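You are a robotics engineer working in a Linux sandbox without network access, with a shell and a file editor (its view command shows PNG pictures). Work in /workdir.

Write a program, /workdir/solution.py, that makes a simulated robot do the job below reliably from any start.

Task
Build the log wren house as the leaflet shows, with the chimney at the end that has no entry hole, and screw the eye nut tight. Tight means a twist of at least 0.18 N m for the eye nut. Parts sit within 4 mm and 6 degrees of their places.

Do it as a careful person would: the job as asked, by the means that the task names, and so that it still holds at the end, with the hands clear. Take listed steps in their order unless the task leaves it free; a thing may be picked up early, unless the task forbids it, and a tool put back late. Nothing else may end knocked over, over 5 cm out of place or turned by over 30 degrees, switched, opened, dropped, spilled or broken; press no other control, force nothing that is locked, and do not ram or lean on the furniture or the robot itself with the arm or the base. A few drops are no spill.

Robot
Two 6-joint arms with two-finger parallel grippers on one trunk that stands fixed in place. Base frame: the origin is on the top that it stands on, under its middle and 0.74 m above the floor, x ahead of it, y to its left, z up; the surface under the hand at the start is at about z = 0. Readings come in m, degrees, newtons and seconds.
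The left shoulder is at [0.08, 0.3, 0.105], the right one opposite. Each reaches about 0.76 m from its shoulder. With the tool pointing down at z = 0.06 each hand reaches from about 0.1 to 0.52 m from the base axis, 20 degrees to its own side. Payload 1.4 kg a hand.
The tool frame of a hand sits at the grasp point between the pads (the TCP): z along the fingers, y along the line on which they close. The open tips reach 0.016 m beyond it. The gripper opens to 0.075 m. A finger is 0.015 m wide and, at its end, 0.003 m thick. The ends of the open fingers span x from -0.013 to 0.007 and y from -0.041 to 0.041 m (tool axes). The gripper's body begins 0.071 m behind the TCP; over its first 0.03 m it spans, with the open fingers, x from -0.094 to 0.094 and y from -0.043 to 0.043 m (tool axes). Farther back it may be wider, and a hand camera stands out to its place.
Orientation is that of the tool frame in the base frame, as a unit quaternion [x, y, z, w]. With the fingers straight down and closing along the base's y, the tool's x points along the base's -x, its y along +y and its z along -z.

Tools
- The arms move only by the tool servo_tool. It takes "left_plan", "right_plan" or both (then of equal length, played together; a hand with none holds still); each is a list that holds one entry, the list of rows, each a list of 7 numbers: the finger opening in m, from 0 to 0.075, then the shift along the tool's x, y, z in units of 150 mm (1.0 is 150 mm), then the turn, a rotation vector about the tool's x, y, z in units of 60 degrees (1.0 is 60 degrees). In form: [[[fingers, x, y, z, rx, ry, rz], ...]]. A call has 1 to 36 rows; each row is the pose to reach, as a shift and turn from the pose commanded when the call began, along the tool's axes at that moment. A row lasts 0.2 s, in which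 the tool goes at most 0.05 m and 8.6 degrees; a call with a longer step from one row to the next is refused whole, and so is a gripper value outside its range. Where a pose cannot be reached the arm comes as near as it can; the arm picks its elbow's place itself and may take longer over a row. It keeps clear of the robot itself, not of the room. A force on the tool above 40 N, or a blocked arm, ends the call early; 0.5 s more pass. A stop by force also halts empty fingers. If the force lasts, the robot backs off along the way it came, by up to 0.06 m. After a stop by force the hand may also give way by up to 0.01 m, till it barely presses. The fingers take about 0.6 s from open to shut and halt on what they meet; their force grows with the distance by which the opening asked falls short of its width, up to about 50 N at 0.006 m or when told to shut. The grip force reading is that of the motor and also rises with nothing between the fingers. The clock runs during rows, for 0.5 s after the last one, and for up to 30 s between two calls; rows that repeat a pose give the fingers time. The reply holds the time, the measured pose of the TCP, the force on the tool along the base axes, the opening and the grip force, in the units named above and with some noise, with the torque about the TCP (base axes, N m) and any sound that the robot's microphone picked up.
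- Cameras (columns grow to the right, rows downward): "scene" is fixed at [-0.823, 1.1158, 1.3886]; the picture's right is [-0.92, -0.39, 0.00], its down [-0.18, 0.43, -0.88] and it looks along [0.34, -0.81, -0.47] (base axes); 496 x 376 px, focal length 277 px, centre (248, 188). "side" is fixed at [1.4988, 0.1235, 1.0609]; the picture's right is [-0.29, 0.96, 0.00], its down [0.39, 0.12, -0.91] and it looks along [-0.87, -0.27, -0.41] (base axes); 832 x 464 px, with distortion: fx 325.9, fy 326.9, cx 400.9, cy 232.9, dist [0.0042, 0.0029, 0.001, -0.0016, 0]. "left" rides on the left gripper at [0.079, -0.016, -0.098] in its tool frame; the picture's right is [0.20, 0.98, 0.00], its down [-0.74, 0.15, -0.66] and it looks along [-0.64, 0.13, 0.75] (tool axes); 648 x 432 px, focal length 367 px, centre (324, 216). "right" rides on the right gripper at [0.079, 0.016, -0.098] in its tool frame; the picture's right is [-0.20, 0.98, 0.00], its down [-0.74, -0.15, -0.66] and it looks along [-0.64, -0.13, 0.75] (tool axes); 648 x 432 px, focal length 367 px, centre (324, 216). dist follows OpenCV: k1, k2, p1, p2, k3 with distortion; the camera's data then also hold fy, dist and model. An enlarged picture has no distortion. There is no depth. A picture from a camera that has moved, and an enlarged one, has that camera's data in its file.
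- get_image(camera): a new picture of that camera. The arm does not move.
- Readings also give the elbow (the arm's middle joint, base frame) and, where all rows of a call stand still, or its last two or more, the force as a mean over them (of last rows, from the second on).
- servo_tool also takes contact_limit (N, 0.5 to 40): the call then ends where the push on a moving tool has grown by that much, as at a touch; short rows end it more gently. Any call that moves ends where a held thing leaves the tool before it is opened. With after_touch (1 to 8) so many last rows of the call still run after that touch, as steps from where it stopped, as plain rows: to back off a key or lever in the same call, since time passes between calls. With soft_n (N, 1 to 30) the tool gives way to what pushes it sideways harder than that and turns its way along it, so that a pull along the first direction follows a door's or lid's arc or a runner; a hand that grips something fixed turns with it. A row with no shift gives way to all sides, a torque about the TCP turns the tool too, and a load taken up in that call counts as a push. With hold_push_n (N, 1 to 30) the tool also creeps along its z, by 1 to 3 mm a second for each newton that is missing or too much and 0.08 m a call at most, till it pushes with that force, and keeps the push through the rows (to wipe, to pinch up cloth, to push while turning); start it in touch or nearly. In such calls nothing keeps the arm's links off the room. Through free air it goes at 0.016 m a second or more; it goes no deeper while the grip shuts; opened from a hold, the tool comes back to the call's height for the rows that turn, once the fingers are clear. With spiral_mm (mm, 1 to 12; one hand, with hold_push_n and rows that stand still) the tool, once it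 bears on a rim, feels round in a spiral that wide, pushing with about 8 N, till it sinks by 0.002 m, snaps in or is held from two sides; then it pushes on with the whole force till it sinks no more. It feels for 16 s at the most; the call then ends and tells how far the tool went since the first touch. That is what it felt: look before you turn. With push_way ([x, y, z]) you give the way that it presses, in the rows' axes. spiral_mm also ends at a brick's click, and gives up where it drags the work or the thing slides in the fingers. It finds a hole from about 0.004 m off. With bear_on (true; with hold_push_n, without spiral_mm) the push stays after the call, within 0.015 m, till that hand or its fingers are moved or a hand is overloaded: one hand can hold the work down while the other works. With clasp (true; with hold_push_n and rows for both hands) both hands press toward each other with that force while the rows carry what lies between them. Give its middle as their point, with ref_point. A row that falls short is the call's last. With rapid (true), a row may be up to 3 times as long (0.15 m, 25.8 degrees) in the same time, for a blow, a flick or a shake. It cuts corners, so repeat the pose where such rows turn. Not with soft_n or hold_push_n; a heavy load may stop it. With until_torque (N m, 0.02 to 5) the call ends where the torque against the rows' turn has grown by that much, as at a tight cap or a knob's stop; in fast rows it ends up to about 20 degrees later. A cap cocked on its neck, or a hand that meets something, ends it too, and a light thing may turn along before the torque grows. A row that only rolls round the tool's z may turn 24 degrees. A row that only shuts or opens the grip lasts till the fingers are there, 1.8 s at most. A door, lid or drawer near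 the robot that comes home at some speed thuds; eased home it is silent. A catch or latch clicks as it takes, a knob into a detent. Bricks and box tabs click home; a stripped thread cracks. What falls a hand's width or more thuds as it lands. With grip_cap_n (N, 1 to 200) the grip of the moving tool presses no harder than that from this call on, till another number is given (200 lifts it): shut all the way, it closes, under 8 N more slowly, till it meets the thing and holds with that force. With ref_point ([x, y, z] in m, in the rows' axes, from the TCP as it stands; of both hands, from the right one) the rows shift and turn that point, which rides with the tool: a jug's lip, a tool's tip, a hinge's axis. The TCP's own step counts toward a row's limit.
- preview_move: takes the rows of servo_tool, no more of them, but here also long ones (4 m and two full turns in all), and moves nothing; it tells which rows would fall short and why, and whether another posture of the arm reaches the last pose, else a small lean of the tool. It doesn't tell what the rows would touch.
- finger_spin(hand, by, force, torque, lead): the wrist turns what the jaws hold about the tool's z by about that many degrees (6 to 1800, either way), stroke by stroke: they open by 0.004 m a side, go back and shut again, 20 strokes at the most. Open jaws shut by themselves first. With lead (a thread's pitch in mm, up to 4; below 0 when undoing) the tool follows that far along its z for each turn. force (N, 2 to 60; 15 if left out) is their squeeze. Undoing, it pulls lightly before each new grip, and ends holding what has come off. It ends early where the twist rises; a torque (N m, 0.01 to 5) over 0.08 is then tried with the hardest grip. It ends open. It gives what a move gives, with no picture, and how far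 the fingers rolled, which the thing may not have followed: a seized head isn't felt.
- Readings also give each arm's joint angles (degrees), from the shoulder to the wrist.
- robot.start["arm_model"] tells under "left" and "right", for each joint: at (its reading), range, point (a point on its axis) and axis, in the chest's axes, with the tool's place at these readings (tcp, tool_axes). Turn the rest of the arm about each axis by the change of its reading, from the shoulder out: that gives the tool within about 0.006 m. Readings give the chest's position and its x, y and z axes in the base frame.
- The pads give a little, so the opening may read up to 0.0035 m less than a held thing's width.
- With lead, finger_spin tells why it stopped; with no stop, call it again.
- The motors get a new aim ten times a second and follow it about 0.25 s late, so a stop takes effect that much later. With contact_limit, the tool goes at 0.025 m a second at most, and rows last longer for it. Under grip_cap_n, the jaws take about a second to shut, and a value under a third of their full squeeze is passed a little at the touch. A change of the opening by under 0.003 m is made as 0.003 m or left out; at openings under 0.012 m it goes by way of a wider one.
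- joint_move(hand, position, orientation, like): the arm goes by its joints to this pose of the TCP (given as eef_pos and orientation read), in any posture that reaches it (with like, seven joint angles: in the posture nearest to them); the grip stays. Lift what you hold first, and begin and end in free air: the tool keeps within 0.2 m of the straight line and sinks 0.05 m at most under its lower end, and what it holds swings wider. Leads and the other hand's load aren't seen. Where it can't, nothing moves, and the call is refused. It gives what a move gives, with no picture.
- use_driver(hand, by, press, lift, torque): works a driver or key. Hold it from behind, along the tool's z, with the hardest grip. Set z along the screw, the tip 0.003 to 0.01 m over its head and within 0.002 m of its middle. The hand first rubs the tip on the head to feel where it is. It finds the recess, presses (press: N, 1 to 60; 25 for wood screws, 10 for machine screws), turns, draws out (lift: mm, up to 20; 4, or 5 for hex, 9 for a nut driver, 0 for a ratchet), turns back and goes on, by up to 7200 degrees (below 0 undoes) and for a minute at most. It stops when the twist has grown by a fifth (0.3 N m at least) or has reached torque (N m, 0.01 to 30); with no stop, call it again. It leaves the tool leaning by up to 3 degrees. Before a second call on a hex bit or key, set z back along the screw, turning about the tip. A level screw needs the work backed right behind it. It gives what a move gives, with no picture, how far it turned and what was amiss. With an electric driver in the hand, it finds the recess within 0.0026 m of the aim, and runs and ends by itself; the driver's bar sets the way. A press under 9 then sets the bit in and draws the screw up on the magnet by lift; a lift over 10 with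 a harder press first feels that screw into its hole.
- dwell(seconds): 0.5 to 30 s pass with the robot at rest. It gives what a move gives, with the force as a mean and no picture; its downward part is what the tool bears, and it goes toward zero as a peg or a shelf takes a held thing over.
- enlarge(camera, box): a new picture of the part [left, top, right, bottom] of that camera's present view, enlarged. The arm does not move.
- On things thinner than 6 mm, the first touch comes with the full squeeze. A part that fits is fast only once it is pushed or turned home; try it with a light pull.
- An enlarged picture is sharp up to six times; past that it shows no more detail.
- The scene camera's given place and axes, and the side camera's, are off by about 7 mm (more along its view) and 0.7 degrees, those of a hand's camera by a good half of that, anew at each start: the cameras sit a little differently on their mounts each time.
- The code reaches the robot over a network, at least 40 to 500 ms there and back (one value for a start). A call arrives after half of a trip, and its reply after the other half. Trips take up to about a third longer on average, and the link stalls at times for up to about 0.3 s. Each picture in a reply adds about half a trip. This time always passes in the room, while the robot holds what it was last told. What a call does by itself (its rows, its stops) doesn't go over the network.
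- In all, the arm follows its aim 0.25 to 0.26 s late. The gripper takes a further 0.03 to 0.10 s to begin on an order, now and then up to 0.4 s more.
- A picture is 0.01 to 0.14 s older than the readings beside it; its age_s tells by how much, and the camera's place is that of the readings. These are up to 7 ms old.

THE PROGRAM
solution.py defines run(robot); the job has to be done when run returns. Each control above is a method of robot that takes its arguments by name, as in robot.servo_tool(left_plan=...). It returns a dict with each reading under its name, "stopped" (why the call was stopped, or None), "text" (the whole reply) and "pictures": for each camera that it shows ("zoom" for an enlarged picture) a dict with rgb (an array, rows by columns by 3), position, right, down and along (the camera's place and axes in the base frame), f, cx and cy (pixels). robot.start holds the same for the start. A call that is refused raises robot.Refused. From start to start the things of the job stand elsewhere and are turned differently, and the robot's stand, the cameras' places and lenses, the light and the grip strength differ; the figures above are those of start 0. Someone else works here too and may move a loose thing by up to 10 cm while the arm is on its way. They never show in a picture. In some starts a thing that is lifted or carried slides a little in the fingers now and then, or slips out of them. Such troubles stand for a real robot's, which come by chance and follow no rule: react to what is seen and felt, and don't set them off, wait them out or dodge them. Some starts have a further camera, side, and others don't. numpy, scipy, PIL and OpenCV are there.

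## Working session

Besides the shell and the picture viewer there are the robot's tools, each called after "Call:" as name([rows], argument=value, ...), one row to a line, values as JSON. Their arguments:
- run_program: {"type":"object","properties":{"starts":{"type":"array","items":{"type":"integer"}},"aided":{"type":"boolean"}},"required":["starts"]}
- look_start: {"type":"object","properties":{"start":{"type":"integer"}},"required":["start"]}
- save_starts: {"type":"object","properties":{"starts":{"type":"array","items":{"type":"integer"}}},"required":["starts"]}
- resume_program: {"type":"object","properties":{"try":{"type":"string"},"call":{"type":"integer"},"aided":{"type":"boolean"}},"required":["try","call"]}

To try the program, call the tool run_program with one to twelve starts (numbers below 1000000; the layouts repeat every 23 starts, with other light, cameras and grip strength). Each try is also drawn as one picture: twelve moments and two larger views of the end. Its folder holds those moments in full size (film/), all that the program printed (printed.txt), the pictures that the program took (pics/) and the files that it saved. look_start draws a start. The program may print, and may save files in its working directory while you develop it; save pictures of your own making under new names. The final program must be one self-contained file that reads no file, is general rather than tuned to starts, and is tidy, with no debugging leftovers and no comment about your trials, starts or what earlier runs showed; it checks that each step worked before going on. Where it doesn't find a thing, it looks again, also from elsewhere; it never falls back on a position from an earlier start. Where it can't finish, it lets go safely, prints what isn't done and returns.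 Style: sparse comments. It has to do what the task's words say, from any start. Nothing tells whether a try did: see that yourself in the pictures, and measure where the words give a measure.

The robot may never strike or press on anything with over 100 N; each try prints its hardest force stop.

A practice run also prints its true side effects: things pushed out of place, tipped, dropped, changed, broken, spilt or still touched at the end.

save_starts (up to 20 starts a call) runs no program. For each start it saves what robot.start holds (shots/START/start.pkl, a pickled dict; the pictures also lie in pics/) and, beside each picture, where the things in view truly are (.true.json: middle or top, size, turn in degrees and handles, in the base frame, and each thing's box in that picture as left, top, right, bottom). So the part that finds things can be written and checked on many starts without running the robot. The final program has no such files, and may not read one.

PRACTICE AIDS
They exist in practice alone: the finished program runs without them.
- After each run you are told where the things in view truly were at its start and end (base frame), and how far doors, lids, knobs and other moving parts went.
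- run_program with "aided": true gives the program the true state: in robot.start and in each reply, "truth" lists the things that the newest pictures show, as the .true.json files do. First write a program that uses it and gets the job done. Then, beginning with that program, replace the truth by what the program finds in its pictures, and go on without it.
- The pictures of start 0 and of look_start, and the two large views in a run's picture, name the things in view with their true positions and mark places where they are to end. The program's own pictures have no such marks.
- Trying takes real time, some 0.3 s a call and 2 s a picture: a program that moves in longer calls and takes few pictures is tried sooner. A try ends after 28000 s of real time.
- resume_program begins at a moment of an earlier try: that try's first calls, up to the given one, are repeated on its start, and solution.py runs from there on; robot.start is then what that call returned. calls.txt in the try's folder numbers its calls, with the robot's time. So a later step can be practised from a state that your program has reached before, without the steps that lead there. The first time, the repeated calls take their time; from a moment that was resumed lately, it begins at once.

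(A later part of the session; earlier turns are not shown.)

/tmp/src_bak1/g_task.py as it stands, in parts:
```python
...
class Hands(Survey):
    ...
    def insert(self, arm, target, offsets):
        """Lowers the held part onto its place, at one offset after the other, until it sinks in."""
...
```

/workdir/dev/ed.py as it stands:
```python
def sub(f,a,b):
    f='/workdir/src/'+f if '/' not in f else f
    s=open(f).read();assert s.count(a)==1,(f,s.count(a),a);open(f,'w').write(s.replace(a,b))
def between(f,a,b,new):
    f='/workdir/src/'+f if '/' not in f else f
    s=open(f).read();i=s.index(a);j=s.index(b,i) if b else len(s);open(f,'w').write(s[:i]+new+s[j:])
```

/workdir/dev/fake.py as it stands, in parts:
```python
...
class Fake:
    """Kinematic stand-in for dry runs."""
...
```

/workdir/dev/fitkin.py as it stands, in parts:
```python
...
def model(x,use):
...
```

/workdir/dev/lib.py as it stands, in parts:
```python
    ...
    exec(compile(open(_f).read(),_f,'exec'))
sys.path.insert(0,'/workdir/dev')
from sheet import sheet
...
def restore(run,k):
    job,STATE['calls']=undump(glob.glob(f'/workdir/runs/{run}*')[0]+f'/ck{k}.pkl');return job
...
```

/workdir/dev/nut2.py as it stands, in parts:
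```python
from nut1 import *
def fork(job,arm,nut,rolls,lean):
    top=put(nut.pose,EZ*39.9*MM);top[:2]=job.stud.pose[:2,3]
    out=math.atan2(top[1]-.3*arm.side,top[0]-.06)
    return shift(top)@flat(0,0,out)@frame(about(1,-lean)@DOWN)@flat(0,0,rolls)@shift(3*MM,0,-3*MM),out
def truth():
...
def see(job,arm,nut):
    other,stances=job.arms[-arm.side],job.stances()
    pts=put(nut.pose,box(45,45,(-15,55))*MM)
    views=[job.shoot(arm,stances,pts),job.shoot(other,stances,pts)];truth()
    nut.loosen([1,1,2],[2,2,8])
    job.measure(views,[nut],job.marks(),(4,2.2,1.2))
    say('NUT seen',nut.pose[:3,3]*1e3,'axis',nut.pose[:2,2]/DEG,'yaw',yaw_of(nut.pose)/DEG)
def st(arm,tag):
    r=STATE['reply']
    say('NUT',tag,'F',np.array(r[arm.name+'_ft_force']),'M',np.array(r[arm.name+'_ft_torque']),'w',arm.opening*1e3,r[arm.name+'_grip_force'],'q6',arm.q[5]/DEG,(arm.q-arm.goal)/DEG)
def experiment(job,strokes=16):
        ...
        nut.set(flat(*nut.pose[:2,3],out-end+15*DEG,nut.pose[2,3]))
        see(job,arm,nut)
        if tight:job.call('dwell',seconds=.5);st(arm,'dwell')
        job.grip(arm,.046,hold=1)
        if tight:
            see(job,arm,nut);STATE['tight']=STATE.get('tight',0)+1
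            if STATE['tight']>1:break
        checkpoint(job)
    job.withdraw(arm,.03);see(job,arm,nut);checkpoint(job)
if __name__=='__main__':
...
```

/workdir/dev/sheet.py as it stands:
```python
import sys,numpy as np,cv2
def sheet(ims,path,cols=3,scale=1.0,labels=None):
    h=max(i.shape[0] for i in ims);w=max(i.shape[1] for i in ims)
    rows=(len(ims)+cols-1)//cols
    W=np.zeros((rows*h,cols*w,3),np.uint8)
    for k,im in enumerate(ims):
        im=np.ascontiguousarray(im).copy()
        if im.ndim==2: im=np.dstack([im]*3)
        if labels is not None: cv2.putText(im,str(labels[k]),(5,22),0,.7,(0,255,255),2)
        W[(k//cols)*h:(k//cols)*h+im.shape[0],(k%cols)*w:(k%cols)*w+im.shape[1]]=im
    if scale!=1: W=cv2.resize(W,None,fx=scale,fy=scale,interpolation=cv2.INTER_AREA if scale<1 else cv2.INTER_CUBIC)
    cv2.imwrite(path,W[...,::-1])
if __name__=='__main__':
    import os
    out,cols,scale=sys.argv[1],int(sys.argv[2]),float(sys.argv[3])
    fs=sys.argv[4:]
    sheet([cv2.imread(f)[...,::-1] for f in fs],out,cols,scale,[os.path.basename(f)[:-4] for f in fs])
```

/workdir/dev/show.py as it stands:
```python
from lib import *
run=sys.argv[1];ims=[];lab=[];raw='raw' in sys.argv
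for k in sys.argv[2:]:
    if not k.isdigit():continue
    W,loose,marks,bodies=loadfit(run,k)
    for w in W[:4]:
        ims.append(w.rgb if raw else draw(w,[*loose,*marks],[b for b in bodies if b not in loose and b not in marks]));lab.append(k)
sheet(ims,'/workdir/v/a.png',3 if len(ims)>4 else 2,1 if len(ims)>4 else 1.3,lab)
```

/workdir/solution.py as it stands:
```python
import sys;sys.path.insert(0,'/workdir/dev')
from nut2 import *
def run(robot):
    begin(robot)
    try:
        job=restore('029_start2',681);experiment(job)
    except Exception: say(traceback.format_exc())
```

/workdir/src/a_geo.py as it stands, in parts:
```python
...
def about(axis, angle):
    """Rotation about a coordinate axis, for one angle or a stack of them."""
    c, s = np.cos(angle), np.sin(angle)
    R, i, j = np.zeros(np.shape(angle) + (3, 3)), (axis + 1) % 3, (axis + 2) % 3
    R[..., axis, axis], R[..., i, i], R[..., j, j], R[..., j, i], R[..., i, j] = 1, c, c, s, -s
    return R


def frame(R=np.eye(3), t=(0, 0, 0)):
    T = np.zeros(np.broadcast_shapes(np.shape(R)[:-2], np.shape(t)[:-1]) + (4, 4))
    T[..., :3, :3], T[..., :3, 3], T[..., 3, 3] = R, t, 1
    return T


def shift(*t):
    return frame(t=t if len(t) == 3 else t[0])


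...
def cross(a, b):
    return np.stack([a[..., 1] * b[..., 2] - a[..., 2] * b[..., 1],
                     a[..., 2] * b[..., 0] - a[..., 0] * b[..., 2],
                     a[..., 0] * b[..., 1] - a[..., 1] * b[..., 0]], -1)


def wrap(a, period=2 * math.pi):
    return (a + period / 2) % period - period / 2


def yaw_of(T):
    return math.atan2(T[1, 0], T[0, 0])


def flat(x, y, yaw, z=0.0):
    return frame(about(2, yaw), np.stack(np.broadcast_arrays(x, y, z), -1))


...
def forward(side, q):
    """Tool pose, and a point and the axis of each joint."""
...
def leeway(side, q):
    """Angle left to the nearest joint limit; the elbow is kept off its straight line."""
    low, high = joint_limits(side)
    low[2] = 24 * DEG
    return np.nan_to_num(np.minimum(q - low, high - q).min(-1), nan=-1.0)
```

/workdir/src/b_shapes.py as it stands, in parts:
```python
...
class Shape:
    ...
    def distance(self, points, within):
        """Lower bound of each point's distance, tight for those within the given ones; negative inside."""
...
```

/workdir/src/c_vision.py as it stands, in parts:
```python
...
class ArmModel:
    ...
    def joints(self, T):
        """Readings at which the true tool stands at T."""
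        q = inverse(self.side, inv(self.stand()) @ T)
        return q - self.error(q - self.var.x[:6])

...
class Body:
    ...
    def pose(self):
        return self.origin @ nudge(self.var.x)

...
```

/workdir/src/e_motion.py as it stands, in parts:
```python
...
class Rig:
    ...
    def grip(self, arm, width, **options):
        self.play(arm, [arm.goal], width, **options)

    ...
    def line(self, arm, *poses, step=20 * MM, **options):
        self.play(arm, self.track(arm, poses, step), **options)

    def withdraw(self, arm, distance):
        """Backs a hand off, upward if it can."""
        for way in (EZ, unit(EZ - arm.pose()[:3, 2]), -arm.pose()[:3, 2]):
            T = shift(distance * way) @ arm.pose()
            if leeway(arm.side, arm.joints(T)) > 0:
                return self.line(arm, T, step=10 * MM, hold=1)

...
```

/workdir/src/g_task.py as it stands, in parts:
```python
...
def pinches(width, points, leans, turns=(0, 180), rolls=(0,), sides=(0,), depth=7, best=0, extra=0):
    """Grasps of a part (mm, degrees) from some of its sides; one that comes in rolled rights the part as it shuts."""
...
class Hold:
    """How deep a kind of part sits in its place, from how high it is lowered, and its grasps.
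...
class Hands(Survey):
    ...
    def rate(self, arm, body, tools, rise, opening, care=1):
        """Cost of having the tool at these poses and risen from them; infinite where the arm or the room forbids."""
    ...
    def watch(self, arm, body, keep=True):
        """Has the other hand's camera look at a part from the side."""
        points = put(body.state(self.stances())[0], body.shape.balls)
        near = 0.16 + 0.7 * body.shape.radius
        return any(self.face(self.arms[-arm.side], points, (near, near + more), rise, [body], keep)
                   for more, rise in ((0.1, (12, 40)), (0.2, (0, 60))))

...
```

```bash
cd /workdir; python - <<'E'
import sys;sys.path.insert(0,'/workdir/dev')
from ed import *
f='/workdir/dev/nut2.py'
sub(f,"    return shift(top)@flat(0,0,out)@frame(about(1,-lean)@DOWN)@flat(0,0,rolls)@shift(3*MM,0,-3*MM),out",
"""    leans=np.arange(0,36,.25)*DEG
    T=shift(top)@flat(0,0,out)@frame(about(1,-leans)@DOWN)@flat(0,0,np.reshape(rolls,(-1,1)))@shift(3*MM,0,-3*MM)
    i=(leeway(arm.side,arm.model.joints(T))>2*DEG).argmax(1)
    if lean==0:say('leans',leans[i]/DEG)
    T=T[np.arange(len(i)),i]
    return (T if np.ndim(rolls) else T[0]),out""")
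E
python dev/nut2.py | cut -c1-300 | head -7; sed -i 's/    say(.lean.,lean\/DEG,lw\/DEG)/    lean=1/' dev/nut2.py
```

```text
[681 0s] leans [12.25 12.5  13.   13.25 13.75 14.25 14.75 15.   15.5  15.75 16.25 16.5  17.   17.25 17.5  17.5  17.75 17.75 17.75 17.75 17.75 17.5  17.5  17.25 17.   16.5  16.25 15.75 15.5  15.   14.5  14.25 13.75
 13.25 13.   12.5  12.25]
[681 0s] lean 0.00 [2.29 2.1  2.29 2.03 2.17 2.3  2.43 2.13 2.29 2.03 2.25 2.07 2.42 2.37 2.41 2.06 2.28 2.13 2.08 2.13 2.29 2.07 2.42 2.39 2.43 2.09 2.27 2.05 2.31 2.15 2.02 2.32 2.19 2.05 2.3  2.12 2.31]
[681 0s] leans [16.]
[690 21s] NUT seen [334.   -26.41 174.64] axis [-0.82 -0.94] yaw 95.15
[690 21s] leans [16.]
[691 23s] NUT start0 -50 F [0 0 0] M [0 0 0] w 46.00 0 q6 -45.88 [-0.01 -0.16  0.1  -0.42 -0.51  0.45]
```

Call:
resume_program(try="029_start2", call=681, aided=true)

```text
start 2: the program ran to its end; ended at 1118 s after 4 calls; force stops 0; side effects: none; picture: runs/030_start2/film.png
truly, at the start (base frame, m): notched log middle [0.163, 0.134, 0.011], turned 90.0 degrees; notched log middle [0.207, 0.133, 0.011], turned -86.0 degrees; notched log middle [0.28, 0.175, 0.011], turned -109.0 degrees; notched log middle [0.353, 0.168, 0.011], turned -89.0 degrees; notched log middle [0.099, -0.14, 0.011], turned -20.0 degrees; notched log middle [0.419, 0.16, 0.011], turned -96.0 degrees; notched log middle [0.516, 0.02, 0.011], turned 96.0 degrees; notched log middle [0.207, -0.283, 0.011], turned 81.0 degrees; notched log middle [0.494, -0.161, 0.011], turned -101.0 degrees; notched log middle [0.308, -0.215, 0.011], turned -90.0 degrees; notched log middle [0.374, -0.207, 0.011], turned -94.0 degrees; notched log middle [0.421, -0.223, 0.011], turned -88.0 degrees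; entry gable middle [0.528, 0.283, 0.035], turned 64.0 degrees; plain gable middle [0.588, 0.103, 0.035], turned 78.0 degrees; roof board middle [0.373, 0.326, 0.011], turned -90.0 degrees; roof board middle [0.385, -0.387, 0.011], turned -86.0 degrees
truly, at the end (base frame, m): notched log middle [0.281, -0.025, 0.05], turned 90.0 degrees; notched log middle [0.282, -0.026, 0.073], turned -90.0 degrees; notched log middle [0.336, 0.03, 0.039], turned 0.0 degrees; notched log middle [0.39, -0.025, 0.027], turned 90.0 degrees; notched log middle [0.391, -0.027, 0.073], turned -91.0 degrees; notched log middle [0.337, 0.028, 0.084], turned 179.0 degrees; notched log middle [0.28, -0.025, 0.027], turned 90.0 degrees; notched log middle [0.337, -0.082, 0.084], turned 179.0 degrees; notched log middle [0.391, -0.026, 0.05], turned -90.0 degrees; notched log middle [0.335, -0.08, 0.039], turned 180.0 degrees; notched log middle [0.336, -0.081, 0.062], turned 179.0 degrees; entry gable middle [0.282, -0.026, 0.119], turned -91.0 degrees; plain gable middle [0.392, -0.027, 0.119], turned 89.0 degrees; roof board middle [0.338, 0.029, 0.128], turned -91.0 degrees; roof board middle [0.337, -0.082, 0.128], turned -91.0 degrees; ridge cap middle [0.337, -0.026, 0.166], turned -91.0 degrees
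```

```bash
cd /workdir; grep -v -E "CHECKP| fit " runs/030_start2/log.txt | cut -c1-260
```

```text
[681 0s] leans [12.25 12.5  13.   13.25 13.75 14.25 14.75 15.   15.5  15.75 16.25 16.5  17.   17.25 17.5  17.5  17.75 17.75 17.75 17.75 17.75 17.5  17.5  17.25 17.   16.5  16.25 15.75 15.5  15.   14.5  14.25 13.75
 13.25 13.   12.5  12.25]
[685 1118s]   TEXT right hand out of reach, approached as far as the arm can: row 22 (row 22: joint 4 at its end (1 is at the shoulder); short by 0.004 m and 4.0 degrees)
[685 1118s] Traceback (most recent call last):
  File "solution.py", line 6, in run
    job=restore('029_start2',681);experiment(job)
                                  ~~~~~~~~~~^^^^^
  File "/workdir/dev/nut2.py", line 36, in experiment
    job.go(arm,shift(0,0,.02)@T);job.grip(arm,.046);job.watch(arm,nut,False);see(job,arm,nut)
    ~~~~~~^^^^^^^^^^^^^^^^^^^^^^
  File "/workdir/src/g_task.py", line 56, in go
    self.travel(arm, goal, width)
    ~~~~~~~~~~~^^^^^^^^^^^^^^^^^^
  File "/workdir/src/e_motion.py", line 248, in travel
    self.play(arm, [q for a, b in zip(corners, corners[1:]) for q in paced(arm.side, between(a, b), 40 * MM)], hold=2)
    ~~~~~~~~~^^^^^^^^^^^^^^^^^^^^^^^^^^^^^^^^^^^^^^^^^^^^^^^^^^^^^^^^^^^^^^^^^^^^^^^^^^^^^^^^^^^^^^^^^^^^^^^^^^^^^^^^^
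  File "/workdir/src/e_motion.py", line 150, in play
    raise Setback(reply["stopped"] or "the arm fell short")
lib.Setback: the arm fell short
```

```bash
cd /workdir; python - <<'E'
import sys;sys.path.insert(0,'/workdir/dev')
from ed import *
f='/workdir/dev/nut2.py'
sub(f,"def fork(job,arm,nut,rolls,lean):\n    top=put(nut.pose,EZ*39.9*MM)","def fork(job,arm,nut,rolls,lean,lift=0):\n    top=put(nut.pose,EZ*39.9*MM)+EZ*lift")
sub(f,"job.go(arm,shift(0,0,.02)@T)","job.go(arm,fork(job,arm,nut,r0,lean,.022)[0])")
sub(f,"job.withdraw(arm,.03)","job.line(arm,fork(job,arm,nut,end,lean,.022)[0])")
E
python dev/nut2.py | cut -c1-200 | tail -3
```

```text
[702 51s] NUT turned F [0 0 0] M [0 0 0] w 12.00 0 q6 101.38 [-0.01 -0.16  0.09  0.37 -0.41  0.36]
[704 51s] NUT seen [334.   -26.41 174.64] axis [0. 0.] yaw -48.28
[708 53s] NUT seen [334.   -26.41 174.64] axis [0. 0.] yaw -48.28
```

Call:
resume_program(try="029_start2", call=681, aided=true)

```text
start 2: the program ran to its end; ended at 1404 s after 134 calls; force stops 0; side effects: none; picture: runs/031_start2/film.png
truly, at the start (base frame, m): notched log middle [0.163, 0.134, 0.011], turned 90.0 degrees; notched log middle [0.207, 0.133, 0.011], turned -86.0 degrees; notched log middle [0.28, 0.175, 0.011], turned -109.0 degrees; notched log middle [0.353, 0.168, 0.011], turned -89.0 degrees; notched log middle [0.099, -0.14, 0.011], turned -20.0 degrees; notched log middle [0.419, 0.16, 0.011], turned -96.0 degrees; notched log middle [0.516, 0.02, 0.011], turned 96.0 degrees; notched log middle [0.207, -0.283, 0.011], turned 81.0 degrees; notched log middle [0.494, -0.161, 0.011], turned -101.0 degrees; notched log middle [0.308, -0.215, 0.011], turned -90.0 degrees; notched log middle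 [0.374, -0.207, 0.011], turned -94.0 degrees; notched log middle [0.421, -0.223, 0.011], turned -88.0 degrees; entry gable middle [0.528, 0.283, 0.035], turned 64.0 degrees; plain gable middle [0.588, 0.103, 0.035], turned 78.0 degrees; roof board middle [0.373, 0.326, 0.011], turned -90.0 degrees; roof board middle [0.385, -0.387, 0.011], turned -86.0 degrees
truly, at the end (base frame, m): notched log middle [0.28, -0.023, 0.05], turned 88.0 degrees; notched log middle [0.281, -0.024, 0.073], turned -91.0 degrees; notched log middle [0.336, 0.03, 0.039], turned -2.0 degrees; notched log middle [0.389, -0.026, 0.027], turned 88.0 degrees; notched log middle [0.391, -0.028, 0.073], turned -92.0 degrees; notched log middle [0.337, 0.029, 0.085], turned 178.0 degrees; notched log middle [0.279, -0.024, 0.027], turned 88.0 degrees; notched log middle [0.335, -0.081, 0.084], turned 178.0 degrees; notched log middle [0.39, -0.027, 0.05], turned -92.0 degrees; notched log middle [0.333, -0.08, 0.039], turned 178.0 degrees; notched log middle [0.334, -0.08, 0.062], turned 178.0 degrees; entry gable middle [0.282, -0.024, 0.119], turned -92.0 degrees; plain gable middle [0.391, -0.027, 0.119], turned 88.0 degrees; roof board middle [0.339, 0.03, 0.128], turned -92.0 degrees; roof board middle [0.335, -0.081, 0.127], turned -92.0 degrees; ridge cap middle [0.336, -0.025, 0.165], turned -92.0 degrees
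```

```bash
cd /workdir; grep -v -E "CHECKP| fit |closed" runs/031_start2/log.txt | cut -c1-200 | head -120
```

```text
[681 0s] leans [12.25 12.5  13.   13.25 13.75 14.25 14.75 15.   15.5  15.75 16.25 16.5  17.   17.25 17.5  17.5  17.75 17.75 17.75 17.75 17.75 17.5  17.5  17.25 17.   16.5  16.25 15.75 15.5  15.   14.5
 13.25 13.   12.5  12.25]
[690 1124s] TRUTH {'name': 'eye nut', 'centre': [0.336, -0.025, 0.197], 'size': [0.035, 0.02, 0.044], 'yaw': 95.0, 'tilt': 0, 'foot_top_z': [0.175, 0.22]}
[690 1124s] NUT seen [335.36 -25.17 175.86] axis [ 0.16 -0.71] yaw 95.00
[691 1127s] NUT start0 -50 F [ 0.1 -0.3  2. ] M [-0.03  0.04 -0.07] w 45.90 0.10 q6 -46.33 [-0.01 -0.33  0.39  0.04  0.1  -0.02]
[693 1132s] NUT turned F [3.7 3.  4.4] M [0.01 0.03 0.09] w 12.20 1.60 q6 24.53 [ 0.04 -0.1   0.33 -0.03  0.31 -0.84]
[694 1136s] NUT turned F [0.9 0.5 0.1] M [ 0.04 -0.01  0.09] w 12.20 1.70 q6 100.29 [-0.09  0.22 -0.11  0.23 -0.14 -0.79]
[696 1136s] TRUTH {'name': 'eye nut', 'centre': [0.336, -0.025, 0.197], 'size': [0.035, 0.02, 0.044], 'yaw': -41.0, 'tilt': 0, 'foot_top_z': [0.175, 0.219]}
[696 1136s] NUT seen [335.1  -24.92 175.06] axis [ 0.18 -0.11] yaw -41.22
[699 1145s] NUT start1 -94 F [2.7 2.4 2.2] M [ 0.01 -0.04 -0.07] w 46.20 0.10 q6 -87.88 [-0.15  0.07  0.06 -0.47 -0.8   0.37]
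[701 1151s] NUT turned F [-2.6 -4.1 -3.9] M [-0.08 -0.02  0.06] w 11.80 1.10 q6 5.15 [-0.03  0.14 -0.32  0.68 -0.24 -0.52]
[702 1155s] NUT turned F [5.2 3.  3.1] M [ 0.   -0.07  0.07] w 11.80 2.10 q6 100.10 [-0.16  0.55 -0.71  0.78 -0.31 -0.94]
[704 1155s] TRUTH {'name': 'eye nut', 'centre': [0.336, -0.025, 0.197], 'size': [0.035, 0.02, 0.044], 'yaw': 136.0, 'tilt': 0, 'foot_top_z': [0.174, 0.219]}
[704 1155s] NUT seen [335.12 -24.53 174.55] axis [ 0.33 -0.45] yaw -43.54
[707 1165s] NUT start2 -92 F [2.4 3.  1.5] M [ 0.03 -0.07 -0.04] w 45.80 0.00 q6 -85.61 [-0.08  0.18  0.1  -0.15 -0.89  0.3 ]
[709 1170s] NUT turned F [-4.4 -5.1 -3.7] M [ 0.02 -0.05  0.06] w 12.00 1.70 q6 6.00 [-0.02  0.41 -0.62  0.97 -0.05 -0.73]
[710 1175s] NUT turned F [4.3 1.8 2.8] M [ 0.06 -0.04  0.08] w 12.00 1.40 q6 100.60 [-0.02 -0.16  0.54 -0.35 -0.33 -0.45]
[712 1175s] TRUTH {'name': 'eye nut', 'centre': [0.336, -0.025, 0.196], 'size': [0.035, 0.02, 0.044], 'yaw': -44.0, 'tilt': 0, 'foot_top_z': [0.174, 0.218]}
[712 1175s] NUT seen [335.2  -24.46 174.08] axis [ 0.18 -0.3 ] yaw -44.62
[715 1184s] NUT start3 -91 F [3.2 3.3 3.1] M [ 0.01 -0.04 -0.04] w 46.10 0.10 q6 -84.70 [-0.2   0.25 -0.14  0.05 -0.79  0.12]
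[717 1190s] NUT turned F [-0.3 -0.4  0.7] M [-0.01 -0.05  0.08] w 12.30 1.80 q6 6.52 [ 0.13  0.19 -0.12  0.45 -0.42 -0.72]
[718 1194s] NUT turned F [1.7 2.1 0.2] M [ 0.01 -0.06  0.03] w 12.30 1.60 q6 100.51 [-0.11 -0.05  0.22 -0.03 -0.53 -0.59]
[720 1194s] TRUTH {'name': 'eye nut', 'centre': [0.336, -0.025, 0.196], 'size': [0.035, 0.02, 0.044], 'yaw': 138.0, 'tilt': 0, 'foot_top_z': [0.173, 0.218]}
[720 1194s] NUT seen [335.27 -24.5  173.53] axis [ 0.18 -0.3 ] yaw -42.01
[723 1203s] NUT start4 -93 F [3.5 3.9 2.3] M [ 0.02 -0.06 -0.06] w 46.30 0.10 q6 -87.04 [-0.31 -0.02  0.3  -0.79 -0.89  0.38]
[725 1209s] NUT turned F [-5.4 -4.7 -2.7] M [ 0.   -0.01  0.1 ] w 11.90 1.10 q6 5.33 [ 0.01 -0.21  0.36  0.27 -0.16 -0.74]
[726 1213s] NUT turned F [3.  2.5 2.5] M [ 0.04 -0.04  0.08] w 11.90 0.80 q6 100.08 [-0.17  0.03  0.1  -0.13 -0.22 -1.01]
[728 1213s] TRUTH {'name': 'eye nut', 'centre': [0.336, -0.024, 0.195], 'size': [0.035, 0.02, 0.044], 'yaw': -45.0, 'tilt': 0, 'foot_top_z': [0.173, 0.217]}
[728 1213s] NUT seen [335.39 -24.36 173.06] axis [ 0.39 -0.34] yaw -44.84
[731 1222s] NUT start5 -90 F [3.1 2.5 1.9] M [ 0.03 -0.05 -0.07] w 45.90 0.00 q6 -84.30 [-0.17  0.02  0.41 -0.43 -1.04  0.32]
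[733 1228s] NUT turned F [4.6 4.3 5.3] M [-0.08 -0.01  0.06] w 12.00 1.50 q6 6.76 [-0.11  0.11  0.03  0.96  0.11 -0.57]
[734 1233s] NUT turned F [4.6 2.4 3.4] M [ 0.05 -0.02  0.07] w 12.20 1.50 q6 100.30 [-0.05  0.11  0.04 -0.03 -0.34 -0.78]
[736 1233s] TRUTH {'name': 'eye nut', 'centre': [0.336, -0.024, 0.195], 'size': [0.035, 0.02, 0.044], 'yaw': 137.0, 'tilt': 0, 'foot_top_z': [0.172, 0.217]}
[736 1233s] NUT seen [335.45 -24.22 172.59] axis [ 0.38 -0.44] yaw -42.67
[739 1242s] NUT start6 -93 F [3.1 4.  2.8] M [ 0.02 -0.08 -0.04] w 46.10 0.00 q6 -86.37 [ 0.06  0.14  0.13 -0.35 -1.11  0.42]
[741 1248s] NUT turned F [-3.3 -4.7 -0.7] M [ 0.03 -0.02  0.06] w 12.50 1.30 q6 5.52 [ 0.09 -0.25  0.52  0.2  -0.26 -0.83]
[742 1252s] NUT turned F [5.1 4.  3. ] M [0.   0.08 0.07] w 12.50 2.00 q6 100.60 [-0.08 -0.21  0.48 -0.3  -0.39 -0.47]
[744 1252s] TRUTH {'name': 'eye nut', 'centre': [0.336, -0.024, 0.194], 'size': [0.035, 0.02, 0.044], 'yaw': -43.0, 'tilt': 0, 'foot_top_z': [0.172, 0.216]}
[744 1252s] NUT seen [335.48 -24.17 172.06] axis [ 0.42 -0.61] yaw -43.18
[747 1262s] NUT start7 -92 F [-0.8 -0.6 -2.1] M [ 0.02 -0.07 -0.06] w 46.30 0.10 q6 -86.11 [-0.22  0.13 -0.02  0.06 -0.82  0.16]
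[749 1268s] NUT turned F [-4.6 -5.6 -4.4] M [ 0.01 -0.02  0.08] w 11.90 1.40 q6 5.91 [-0.15 -0.02 -0.01  0.34  0.05 -0.66]
[750 1272s] NUT turned F [2.1 0.1 0.8] M [ 0.06 -0.01  0.09] w 11.90 1.40 q6 100.51 [-0.01  0.22 -0.18  0.16 -0.35 -0.57]
[752 1272s] TRUTH {'name': 'eye nut', 'centre': [0.336, -0.024, 0.194], 'size': [0.035, 0.02, 0.044], 'yaw': 135.0, 'tilt': 0, 'foot_top_z': [0.171, 0.216]}
[752 1272s] NUT seen [335.51 -24.11 171.7 ] axis [ 0.37 -0.4 ] yaw -44.84
[755 1281s] NUT start8 -90 F [0.2 0.9 1.3] M [ 0.   -0.11 -0.05] w 45.90 0.10 q6 -84.38 [-0.16  0.08 -0.14 -0.01 -0.94  0.23]
[757 1287s] NUT turned F [-4.1 -4.1  0.1] M [ 0.   -0.08  0.07] w 12.20 2.20 q6 6.81 [-0.05  0.2  -0.55  0.93 -0.24 -0.54]
[758 1291s] NUT turned F [3.8 1.5 2.6] M [ 0.06 -0.01  0.05] w 12.20 1.20 q6 100.40 [-0.03  0.14  0.29 -0.26 -0.32 -0.7 ]
[760 1291s] TRUTH {'name': 'eye nut', 'centre': [0.336, -0.024, 0.193], 'size': [0.035, 0.02, 0.044], 'yaw': -44.0, 'tilt': 0, 'foot_top_z': [0.171, 0.215]}
[760 1291s] NUT seen [335.51 -24.03 171.26] axis [ 0.42 -0.5 ] yaw -43.90
[763 1300s] NUT start9 -91 F [2.  2.3 1.4] M [ 0.01 -0.05 -0.05] w 46.20 0.10 q6 -85.20 [-0.06  0.14 -0.05 -0.19 -0.97  0.35]
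[765 1306s] NUT turned F [-2.3 -1.7 -0.6] M [-0.02 -0.12  0.08] w 12.30 1.30 q6 6.32 [-0.11  0.2  -0.18  0.43 -0.01 -0.6 ]
[766 1310s] NUT turned F [4.6 2.5 1.9] M [ 0.06 -0.01  0.07] w 12.50 0.80 q6 100.31 [-0.06  0.33 -0.16  0.14 -0.41 -0.79]
[768 1310s] TRUTH {'name': 'eye nut', 'centre': [0.336, -0.024, 0.193], 'size': [0.035, 0.02, 0.044], 'yaw': 137.0, 'tilt': 0, 'foot_top_z': [0.17, 0.215]}
[768 1310s] NUT seen [335.59 -23.98 170.81] axis [ 0.35 -0.42] yaw -42.64
[771 1320s] NUT start10 -93 F [2.4 3.1 1.6] M [ 0.02 -0.07 -0.04] w 46.30 0.10 q6 -86.30 [-0.13  0.05  0.42 -1.16 -1.11  0.5 ]
[773 1326s] NUT turned F [2.8 4.1 4. ] M [-0.06  0.    0.05] w 12.20 1.80 q6 5.57 [-0.13  0.17 -0.16  0.32 -0.03 -0.79]
[774 1330s] NUT turned F [5.5 3.  2.3] M [ 0.04 -0.02  0.07] w 12.20 1.70 q6 100.39 [-0.04  0.21 -0.01 -0.03 -0.43 -0.72]
[776 1330s] TRUTH {'name': 'eye nut', 'centre': [0.336, -0.024, 0.192], 'size': [0.035, 0.02, 0.044], 'yaw': -44.0, 'tilt': 0, 'foot_top_z': [0.17, 0.214]}
[776 1330s] NUT seen [335.7  -24.   170.39] axis [ 0.12 -0.06] yaw -43.57
[779 1340s] NUT start11 -92 F [2.4 1.5 1.6] M [ 0.04 -0.03 -0.03] w 46.20 0.00 q6 -85.42 [-0.02  0.1   0.05 -0.3  -1.15  0.54]
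[781 1346s] NUT turned F [1.9 3.  3. ] M [ 0.02 -0.05  0.04] w 11.80 1.20 q6 5.99 [-0.13 -0.35  0.84 -0.36 -0.03 -0.7 ]
[782 1350s] NUT turned F [5.  2.9 1.9] M [ 0.05 -0.03  0.12] w 12.00 3.10 q6 100.00 [-0.13  0.27 -0.27  0.14 -0.49 -1.02]
[784 1350s] TRUTH {'name': 'eye nut', 'centre': [0.336, -0.024, 0.192], 'size': [0.035, 0.02, 0.044], 'yaw': 139.0, 'tilt': 0, 'foot_top_z': [0.169, 0.214]}
[784 1350s] NUT seen [335.61 -24.05 169.96] axis [ 0.52 -0.45] yaw -41.12
[787 1360s] NUT start12 -94 F [3.6 3.5 3.5] M [-0.01 -0.05 -0.06] w 46.10 0.00 q6 -87.91 [-0.18 -0.42  0.96 -0.52 -0.96  0.45]
[789 1368s] NUT turned F [-4.3 -5.1 -0.1] M [ 0.01 -0.08  0.15] w 13.20 6.00 q6 4.54 [ 0.08  0.22 -0.6   1.13 -0.47 -1.09]
[790 1376s] NUT turned F [ 4.9 -0.3  3.4] M [ 0.09 -0.11  0.15] w 12.90 9.00 q6 99.61 [-0.41 -0.13  0.07 -0.57 -2.31 -1.45]
[792 1376s] TRUTH {'name': 'eye nut', 'centre': [0.335, -0.024, 0.191], 'size': [0.035, 0.02, 0.044], 'yaw': -11.0, 'tilt': 0, 'foot_top_z': [0.169, 0.213]}
[792 1376s] NUT seen [335.17 -24.48 169.9 ] axis [0.82 0.91] yaw -44.55
[795 1385s] NUT start13 -91 F [2.  0.6 1.3] M [ 0.03 -0.1  -0.05] w 45.50 0.10 q6 -84.14 [-0.18 -0.02 -0.09 -1.12 -1.25  0.72]
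[797 1390s] STOPPED servo_tool stopped in row 12 (right hand): the held thing left the tool; the commanded pose is now the measured one
[797 1390s] NUT STOP F [1.7 1.1 1. ] M [ 0.04 -0.07 -0.08] w 11.60 0.30 q6 -27.64 [0. 0. 0. 0. 0. 0.]
[797 1390s] end -30.85
[799 1390s] TRUTH {'name': 'eye nut', 'centre': [0.335, -0.025, 0.191], 'size': [0.035, 0.02, 0.044], 'yaw': -24.0, 'tilt': 0, 'foot_top_z': [0.169, 0.213]}
[799 1390s] NUT seen [335.2  -23.72 170.19] axis [-0.8  -2.32] yaw 85.66
[800 1392s] NUT dwell F [1.  1.2 1.5] M [ 0.07  0.   -0.03] w 11.50 0.00 q6 -27.78 [ 0.    0.01  0.    0.03 -0.04 -0.13]
[803 1393s] TRUTH {'name': 'eye nut', 'centre': [0.335, -0.025, 0.191], 'size': [0.035, 0.02, 0.044], 'yaw': -24.0, 'tilt': 0, 'foot_top_z': [0.169, 0.213]}
[803 1393s] NUT seen [335.14 -23.57 170.1 ] axis [-0.2  -2.97] yaw 87.01
[804 1395s] NUT start14 -42 F [3.7 5.  3.8] M [-0.03  0.03 -0.03] w 45.50 0.10 q6 -39.15 [-0.09  0.33 -0.07  0.06 -0.33 -0.23]
[806 1399s] STOPPED servo_tool stopped in row 7 (right hand): the held thing left the tool; the commanded pose is now the measured one
[806 1399s] NUT STOP F [-0.2 -0.4 -0.1] M [ 0.03  0.01 -0.03] w 11.60 0.40 q6 -11.11 [0. 0. 0. 0. 0. 0.]
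[806 1399s] end -12.09
[808 1399s] TRUTH {'name': 'eye nut', 'centre': [0.335, -0.025, 0.191], 'size': [0.035, 0.02, 0.044], 'yaw': -49.0, 'tilt': 0, 'foot_top_z': [0.169, 0.213]}
[808 1399s] NUT seen [335.07 -24.14 170.12] axis [-0.56  0.83] yaw 80.53
[809 1401s] NUT dwell F [-0.7 -1.6 -0.9] M [ 0.04 -0.05 -0.02] w 11.60 0.10 q6 -11.11 [-0.01  0.01 -0.03  0.04 -0.   -0.  ]
[812 1402s] TRUTH {'name': 'eye nut', 'centre': [0.335, -0.025, 0.191], 'size': [0.035, 0.02, 0.044], 'yaw': -49.0, 'tilt': 0, 'foot_top_z': [0.169, 0.213]}
[812 1402s] NUT seen [335.06 -24.37 170.03] axis [-1.05  1.47] yaw 85.46
[815 1404s] TRUTH {'name': 'eye nut', 'centre': [0.335, -0.025, 0.191], 'size': [0.035, 0.02, 0.044], 'yaw': -49.0, 'tilt': 0, 'foot_top_z': [0.169, 0.213]}
[815 1404s] NUT seen [335.   -24.19 170.14] axis [-0.48  0.29] yaw 87.48
```

```bash
cd /workdir; ls runs/031_start2/ck* | tail -6; cat > dev/nut3.py <<'E'
from nut2 import *
RING=Hold(0,25,pinches(6.2,[(0,0,26.45)],(-60,-50,-40,40,50,60),depth=3))
def choose(job,nut):
    best=[]
    steps=flat(0,0,-np.arange(0,150,5)*DEG)
    for arm in job.arms.values():
        for G,c in zip(RING.grasps,RING.costs):
            cost=job.rate(arm,nut,nut.pose@steps@G,RING.rise*EZ,.024)
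            n=np.argmin(np.r_[np.isfinite(cost),False]);best.append((n-c,n,arm,G))
    say('runs',[b[1]*5 for b in best])
    return max(best,key=lambda b:b[0])[1:]
def experiment(job,strokes=7):
    nut=[b for b in job.bodies if b.kind=='nut'][0];arm=job.arms[-1]
    job.line(arm,fork(job,arm,nut,108*DEG,1,.022)[0])
    total=0
    for s in range(strokes):
        nut.set(flat(*nut.pose[:2,3],yaw_of(nut.pose),nut.pose[2,3]))
        n,arm,G=choose(job,nut);say('NUT stroke',arm.name,n*5,'lean',math.acos(-G[2,2])/DEG,G[2,0])
        job.go(arm,shift(0,0,.025)@nut.pose@G);job.grip(arm,.024);job.watch(arm,nut);see(job,arm,nut)
        P=flat(*nut.pose[:2,3],yaw_of(nut.pose),nut.pose[2,3])
        job.line(arm,P@G,step=6*MM,hold=1);st(arm,'at')
        job.grip(arm,0.,hold=1);st(arm,'shut');H=inv(P)@arm.pose();y0=yaw_of(P);done=False
        for a in np.arange(10,n*5-4,10)*DEG:
            job.line(arm,P@flat(0,0,-a)@G,step=8*MM,hold=1)
            turned=-wrap(yaw_of(arm.pose()@inv(H))-y0)
            r=STATE['reply'];M=np.array(r[arm.name+'_ft_torque']);F=np.array(r[arm.name+'_ft_force'])
            say('NUT',f'{a/DEG:.0f} lag {(a-turned)/DEG:.1f} total {(total+turned)/DEG:.0f}','M',M,'axis M',M[2]+np.cross((arm.pose()[:3,3]-P[:3,3]),F)[2],'F',F,'w',arm.opening*1e3,r[arm.name+'_grip_force'])
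            if abs(M[2])>1.0 or 'crack' in r['text']:done=True;break
        total+=turned;nut.set(P@flat(0,0,-turned));see(job,arm,nut)
        job.line(arm,arm.pose(),hold=1);job.grip(arm,.024,hold=1);job.line(arm,shift(0,0,.025)@nut.pose@G,step=8*MM,hold=1);see(job,arm,nut);checkpoint(job)
        if done:break
if __name__=='__main__':
    from fake import Fake
    STATE['robot']=F=Fake();job=restore('031_start2',785);F.shut=.006
    for a in job.arms.values():F.T[a.side]=forward(a.side,a.aim)[0]
    job.measure=lambda v,l,*a,**k:{b:1 for b in l};job.review=lambda v:(None,{b:1 for b in job.bodies})
    checkpoint=lambda j:0
    F0=F.reply
    F.reply=lambda:{**F0(),'left_ft_force':[0,0,0],'right_ft_force':[0,0,0],'right_grip_force':0,'left_grip_force':0}
    experiment(job,5)
E
python dev/nut3.py | cut -c1-300 | grep -v " lag "; sed -i 's/nut2/nut3/;s/029_start2.,681/031_start2'"'"',785/' solution.py; cat solution.py
```

```text
runs/031_start2/ck769.pkl
runs/031_start2/ck777.pkl
runs/031_start2/ck785.pkl
runs/031_start2/ck793.pkl
runs/031_start2/ck803.pkl
runs/031_start2/ck815.pkl
[786 1s] runs [np.int64(80), np.int64(80), np.int64(70), np.int64(0), np.int64(0), np.int64(0), np.int64(0), np.int64(0), np.int64(0), np.int64(0), np.int64(0), np.int64(0), np.int64(0), np.int64(0), np.int64(0), np.int64(0), np.int64(0), np.int64(0), np.int64(0), np.int64(0), np.int64(0), np.int64(
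[786 1s] NUT stroke left 80 lean 50.00 -0.77
[796 19s] NUT seen [335.61 -24.05 169.96] axis [0. 0.] yaw -41.12
[797 21s] NUT at F [0 0 0] M [0 0 0] w 24.00 0 q6 -8.32 [-0.02 -0.12  0.11 -0.33 -0.55 -0.51]
[798 22s] NUT shut F [0 0 0] M [0 0 0] w 6.00 0 q6 -8.32 [-0.02 -0.12  0.11 -0.33 -0.55 -0.51]
[807 33s] NUT seen [335.61 -24.05 169.96] axis [0. 0.] yaw -111.42
[812 38s] NUT seen [335.61 -24.05 169.96] axis [0. 0.] yaw -111.42
[812 38s] runs [np.int64(10), np.int64(5), np.int64(0), np.int64(0), np.int64(0), np.int64(0), np.int64(0), np.int64(0), np.int64(0), np.int64(10), np.int64(10), np.int64(10), np.int64(0), np.int64(0), np.int64(0), np.int64(0), np.int64(0), np.int64(0), np.int64(95), np.int64(90), np.int64(85), np.i
[812 38s] NUT stroke right 95 lean 60.00 -0.87
[822 57s] NUT seen [335.61 -24.05 169.96] axis [0. 0.] yaw -111.42
[823 59s] NUT at F [0 0 0] M [0 0 0] w 24.00 0 q6 -18.62 [-0.   -0.11  0.07 -0.29  0.52  0.46]
[824 60s] NUT shut F [0 0 0] M [0 0 0] w 6.00 0 q6 -18.62 [-0.   -0.11  0.07 -0.29  0.52  0.46]
[835 75s] NUT seen [335.61 -24.05 169.96] axis [0. 0.] yaw 158.08
[840 79s] NUT seen [335.61 -24.05 169.96] axis [0. 0.] yaw 158.08
[840 79s] runs [np.int64(0), np.int64(0), np.int64(0), np.int64(0), np.int64(0), np.int64(0), np.int64(100), np.int64(95), np.int64(90), np.int64(0), np.int64(0), np.int64(0), np.int64(0), np.int64(0), np.int64(0), np.int64(0), np.int64(0), np.int64(0), np.int64(5), np.int64(0), np.int64(0), np.int6
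[840 79s] NUT stroke left 100 lean 60.00 -0.87
[850 99s] NUT seen [335.61 -24.05 169.96] axis [0. 0.] yaw 158.08
[851 101s] NUT at F [0 0 0] M [0 0 0] w 24.00 0 q6 -22.45 [-0.01 -0.11  0.08 -0.27  0.51  0.44]
[852 102s] NUT shut F [0 0 0] M [0 0 0] w 6.00 0 q6 -22.45 [-0.01 -0.11  0.08 -0.27  0.51  0.44]
[863 116s] NUT seen [335.61 -24.05 169.96] axis [0. 0.] yaw 67.54
[868 121s] NUT seen [335.61 -24.05 169.96] axis [0. 0.] yaw 67.54
[868 121s] runs [np.int64(0), np.int64(0), np.int64(0), np.int64(10), np.int64(10), np.int64(10), np.int64(10), np.int64(5), np.int64(0), np.int64(0), np.int64(0), np.int64(0), np.int64(90), np.int64(90), np.int64(85), np.int64(0), np.int64(0), np.int64(0), np.int64(0), np.int64(0), np.int64(0), np.
[868 121s] NUT stroke right 90 lean 50.00 -0.77
[878 139s] NUT seen [335.61 -24.05 169.96] axis [0. 0.] yaw 67.54
[879 141s] NUT at F [0 0 0] M [0 0 0] w 24.00 0 q6 -21.37 [-0.   -0.12  0.06 -0.32 -0.57 -0.42]
[880 142s] NUT shut F [0 0 0] M [0 0 0] w 6.00 0 q6 -21.37 [-0.   -0.12  0.06 -0.32 -0.57 -0.42]
[890 155s] NUT seen [335.61 -24.05 169.96] axis [0. 0.] yaw -12.81
[895 160s] NUT seen [335.61 -24.05 169.96] axis [0. 0.] yaw -12.81
[895 160s] runs [np.int64(110), np.int64(105), np.int64(100), np.int64(0), np.int64(0), np.int64(0), np.int64(0), np.int64(0), np.int64(0), np.int64(0), np.int64(0), np.int64(0), np.int64(10), np.int64(10), np.int64(5), np.int64(0), np.int64(0), np.int64(0), np.int64(0), np.int64(0), np.int64(0), np
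[895 160s] NUT stroke left 110 lean 60.00 -0.87
[905 180s] NUT seen [335.61 -24.05 169.96] axis [0. 0.] yaw -12.81
[906 182s] NUT at F [0 0 0] M [0 0 0] w 24.00 0 q6 -32.04 [-0.   -0.12  0.07 -0.35 -0.51  0.54]
[907 183s] NUT shut F [0 0 0] M [0 0 0] w 6.00 0 q6 -32.04 [-0.   -0.12  0.07 -0.35 -0.51  0.54]
[919 199s] NUT seen [335.61 -24.05 169.96] axis [0. 0.] yaw -112.57
[924 204s] NUT seen [335.61 -24.05 169.96] axis [0. 0.] yaw -112.57
import sys;sys.path.insert(0,'/workdir/dev')
from nut3 import *
def run(robot):
    begin(robot)
    try:
        job=restore('031_start2',785);experiment(job)
    except Exception: say(traceback.format_exc())
```

Call:
resume_program(try="031_start2", call=785, aided=true)

```text
start 2: the program ran to its end; ended at 1424 s after 48 calls; force stops 0; side effects: wh nut is still touched; picture: runs/032_start2/film.png
truly, at the start (base frame, m): notched log middle [0.163, 0.134, 0.011], turned 90.0 degrees; notched log middle [0.207, 0.133, 0.011], turned -86.0 degrees; notched log middle [0.28, 0.175, 0.011], turned -109.0 degrees; notched log middle [0.353, 0.168, 0.011], turned -89.0 degrees; notched log middle [0.099, -0.14, 0.011], turned -20.0 degrees; notched log middle [0.419, 0.16, 0.011], turned -96.0 degrees; notched log middle [0.516, 0.02, 0.011], turned 96.0 degrees; notched log middle [0.207, -0.283, 0.011], turned 81.0 degrees; notched log middle [0.494, -0.161, 0.011], turned -101.0 degrees; notched log middle [0.308, -0.215, 0.011], turned -90.0 degrees; notched log middle [0.374, -0.207, 0.011], turned -94.0 degrees; notched log middle [0.421, -0.223, 0.011], turned -88.0 degrees; entry gable middle [0.528, 0.283, 0.035], turned 64.0 degrees; plain gable middle [0.588, 0.103, 0.035], turned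 78.0 degrees; roof board middle [0.373, 0.326, 0.011], turned -90.0 degrees; roof board middle [0.385, -0.387, 0.011], turned -86.0 degrees
truly, at the end (base frame, m): notched log middle [0.281, -0.023, 0.05], turned 89.0 degrees; notched log middle [0.281, -0.024, 0.073], turned -91.0 degrees; notched log middle [0.336, 0.031, 0.039], turned -1.0 degrees; notched log middle [0.39, -0.025, 0.027], turned 89.0 degrees; notched log middle [0.391, -0.027, 0.073], turned -91.0 degrees; notched log middle [0.28, -0.024, 0.027], turned 89.0 degrees; notched log middle [0.336, -0.08, 0.084], turned 179.0 degrees; notched log middle [0.391, -0.026, 0.05], turned -91.0 degrees; notched log middle [0.335, -0.079, 0.039], turned 179.0 degrees; notched log middle [0.336, -0.08, 0.062], turned 179.0 degrees; entry gable middle [0.282, -0.024, 0.119], turned -91.0 degrees; plain gable middle [0.392, -0.025, 0.119], turned 89.0 degrees; roof board middle [0.338, 0.031, 0.128], turned -91.0 degrees; roof board middle [0.337, -0.08, 0.128], turned -91.0 degrees; ridge cap middle [0.337, -0.024, 0.165], turned -91.0 degrees; stone chimney middle [0.395, -0.026, 0.186], turned -1.0 degrees
```

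```bash
cd /workdir; grep -v -E "CHECKP| fit |closed|runs" runs/032_start2/log.txt | sed "s/'name': 'eye nut', //;s/'size': [^]]*], //" | cut -c1-170 | head -120
```

```text
[786 1354s] NUT stroke left 80 lean 50.00 -0.77
[796 1372s] TRUTH {'centre': [0.336, -0.024, 0.192], 'yaw': 138.0, 'tilt': 0, 'foot_top_z': [0.169, 0.214]}
[796 1372s] NUT seen [335.7  -24.38 169.75] axis [-0.12 -0.22] yaw -41.03
[797 1374s] NUT at F [ 1.8 -3.8  2.1] M [ 0.04  0.08 -0.1 ] w 24.50 0.00 q6 -7.91 [-0.14 -0.04  0.17  0.16  0.22 -0.1 ]
[798 1376s] NUT shut F [ 1.4 -1.   0.3] M [ 0.04  0.04 -0.08] w 5.30 54.00 q6 -8.01 [-0.1  -0.04  0.18  0.1   0.17 -0.2 ]
[799 1377s] NUT 10 lag 0.4 total 10 M [-0.13  0.03  0.14] axis M 0.14 F [ 2.1 -1.9 -0.1] w 5.30 54.10
[800 1378s] NUT 20 lag 0.7 total 19 M [0.05 0.16 0.16] axis M 0.17 F [-1.3  0.7  1.1] w 5.30 54.10
[801 1380s] NUT 30 lag 0.6 total 29 M [0.19 0.19 0.13] axis M 0.12 F [ 2.6 -2.   5. ] w 5.30 54.10
[802 1381s] NUT 40 lag 0.9 total 39 M [0.01 0.06 0.15] axis M 0.18 F [-3.6  2.2 -0.3] w 5.30 53.80
[803 1382s] NUT 50 lag 0.9 total 49 M [-0.03  0.13  0.19] axis M 0.22 F [-3.8  2.6  1.2] w 5.30 53.50
[804 1384s] NUT 60 lag 0.9 total 59 M [0.08 0.13 0.17] axis M 0.21 F [-4.3  0.6  0.5] w 5.30 54.00
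[805 1385s] NUT 70 lag 0.9 total 69 M [-0.04  0.08  0.13] axis M 0.17 F [-4.7  1.2  0.4] w 5.30 54.00
[807 1385s] TRUTH {'centre': [0.336, -0.024, 0.191], 'yaw': 71.0, 'tilt': 0, 'foot_top_z': [0.169, 0.213]}
[807 1385s] NUT seen [335.58 -24.37 169.74] axis [-0.36 -0.52] yaw -109.67
[812 1390s] TRUTH {'centre': [0.336, -0.024, 0.191], 'yaw': 71.0, 'tilt': 0, 'foot_top_z': [0.169, 0.213]}
[812 1390s] NUT seen [335.49 -24.51 169.73] axis [-0.51 -0.31] yaw -109.65
[812 1390s] NUT stroke right 95 lean 50.00 -0.77
[822 1409s] TRUTH {'centre': [0.336, -0.024, 0.191], 'yaw': 71.0, 'tilt': 0, 'foot_top_z': [0.169, 0.213]}
[822 1409s] NUT seen [335.41 -24.3  169.75] axis [-0.23 -0.07] yaw -110.98
[823 1411s] NUT at F [3.4 1.2 3.3] M [-0.04  0.06  0.06] w 24.40 0.10 q6 -22.50 [ 0.24  0.29 -0.51  0.65 -0.29 -0.11]
[824 1412s] NUT shut F [4.5 1.5 2. ] M [-0.14 -0.01  0.06] w 5.50 53.80 q6 -22.50 [ 0.12  0.18 -0.36  0.47 -0.37 -0.12]
[825 1414s] NUT 10 lag 0.9 total 78 M [ 0.04 -0.13  0.2 ] axis M 0.21 F [ 0.8 -0.4  1.1] w 5.50 53.80
[826 1415s] NUT 20 lag 1.0 total 88 M [-0.08 -0.1   0.22] axis M 0.23 F [3.4 1.6 2.3] w 5.50 54.20
[827 1416s] NUT 30 lag 1.2 total 98 M [-0.23  0.    0.2 ] axis M 0.20 F [ 1.4  0.6 -0.4] w 5.50 53.80
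[828 1418s] NUT 40 lag 1.3 total 108 M [-0.1  -0.07  0.25] axis M 0.27 F [-0.1 -2.4  0.9] w 5.50 53.70
[829 1419s] NUT 50 lag 1.4 total 118 M [-0.1  -0.01  0.26] axis M 0.28 F [ 0.5 -1.9 -0.5] w 5.50 53.50
[830 1420s] NUT 60 lag 1.6 total 127 M [-0.12  0.01  0.32] axis M 0.36 F [-0.9 -4.6 -1.4] w 5.50 53.80
[831 1422s] NUT 70 lag 1.5 total 138 M [-0.12  0.06  0.33] axis M 0.36 F [-0.5 -4.  -0.6] w 5.50 54.10
[832 1423s] NUT 80 lag 3.1 total 146 M [-0.12  0.25  0.38] axis M 0.42 F [ 0.2 -4.1 -0.7] w 5.50 54.10
[833 1424s]   TEXT right hand out of reach, approached as far as the arm can: row 2 (row 2: the arm would meet the other arm; short by 0.002 m and 7.0 degrees)
[833 1424s] Traceback (most recent call last):
  File "solution.py", line 6, in run
    job=restore('031_start2',785);experiment(job)
                                  ~~~~~~~~~~^^^^^
  File "/workdir/dev/nut3.py", line 24, in experiment
    job.line(arm,P@flat(0,0,-a)@G,step=8*MM,hold=1)
    ~~~~~~~~^^^^^^^^^^^^^^^^^^^^^^^^^^^^^^^^^^^^^^^
  File "/workdir/src/e_motion.py", line 178, in line
    self.play(arm, self.track(arm, poses, step), **options)
    ~~~~~~~~~^^^^^^^^^^^^^^^^^^^^^^^^^^^^^^^^^^^^^^^^^^^^^^
  File "/workdir/src/e_motion.py", line 150, in play
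    raise Setback(reply["stopped"] or "the arm fell short")
lib.Setback: the arm fell short
```

```bash
cd /workdir; cat > /tmp/t.py <<'E'
import sys;sys.path.insert(0,'/workdir/dev')
from lib import *
S=SHAPES['nut'];ring=S.corners[S.corners[:,2]>.0115]
for z in (4.5,3,2):
  for depth in (4,3):
    out=[]
    for lean in (69,74,78,83,90):
        G=next(pinches(21,[(0,0,z)],[-lean],(90,),depth=depth))[0]
        p=put(inv(G),ring)
        d=min(SHAPES[n].distance(p-(0,s*.0105,0),.02).min() for n,s in(('finger1',1),('finger2',-1)))
        low=put(G,SHAPES['finger1'].corners[:8])[:,2].min()
        out.append(f'{lean}: {d*1e3:.1f} ({low*1e3:.1f})')
    print(z,depth,out)
E
python /tmp/t.py; grep -E "^\[(639|641)" runs/029_start2/log.txt; rm v/a.png; python dev/show.py 029 623 641 raw
```

```text
4.5 4 ['69: -1.7 (-1.9)', '74: -1.3 (-1.7)', '78: -0.9 (-1.5)', '83: -1.0 (-1.2)', '90: -0.2 (-0.8)']
4.5 3 ['69: -1.7 (-1.5)', '74: -0.9 (-1.4)', '78: -1.0 (-1.3)', '83: -0.5 (-1.1)', '90: 0.3 (-0.8)']
3 4 ['69: -1.7 (-3.4)', '74: -0.9 (-3.2)', '78: -0.9 (-3.0)', '83: -0.3 (-2.7)', '90: 0.7 (-2.3)']
3 3 ['69: -1.1 (-3.0)', '74: -0.9 (-2.9)', '78: -0.5 (-2.8)', '83: 0.0 (-2.6)', '90: 1.4 (-2.3)']
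2 4 ['69: -1.4 (-4.4)', '74: -0.8 (-4.2)', '78: -0.7 (-4.0)', '83: -0.1 (-3.7)', '90: 1.4 (-3.3)']
2 3 ['69: -0.8 (-4.0)', '74: -0.8 (-3.9)', '78: -0.1 (-3.8)', '83: 0.6 (-3.6)', '90: 2.1 (-3.3)']
[639 1041s] grip nut 19.90 [ 0.07 -0.54  1.2 ]
[641 1043s]  fit nut 0.73 d=[ 0.26 -2.73  5.41] [-2.37  0.16  0.03] |
[641 1043s] run 115 560.00
```

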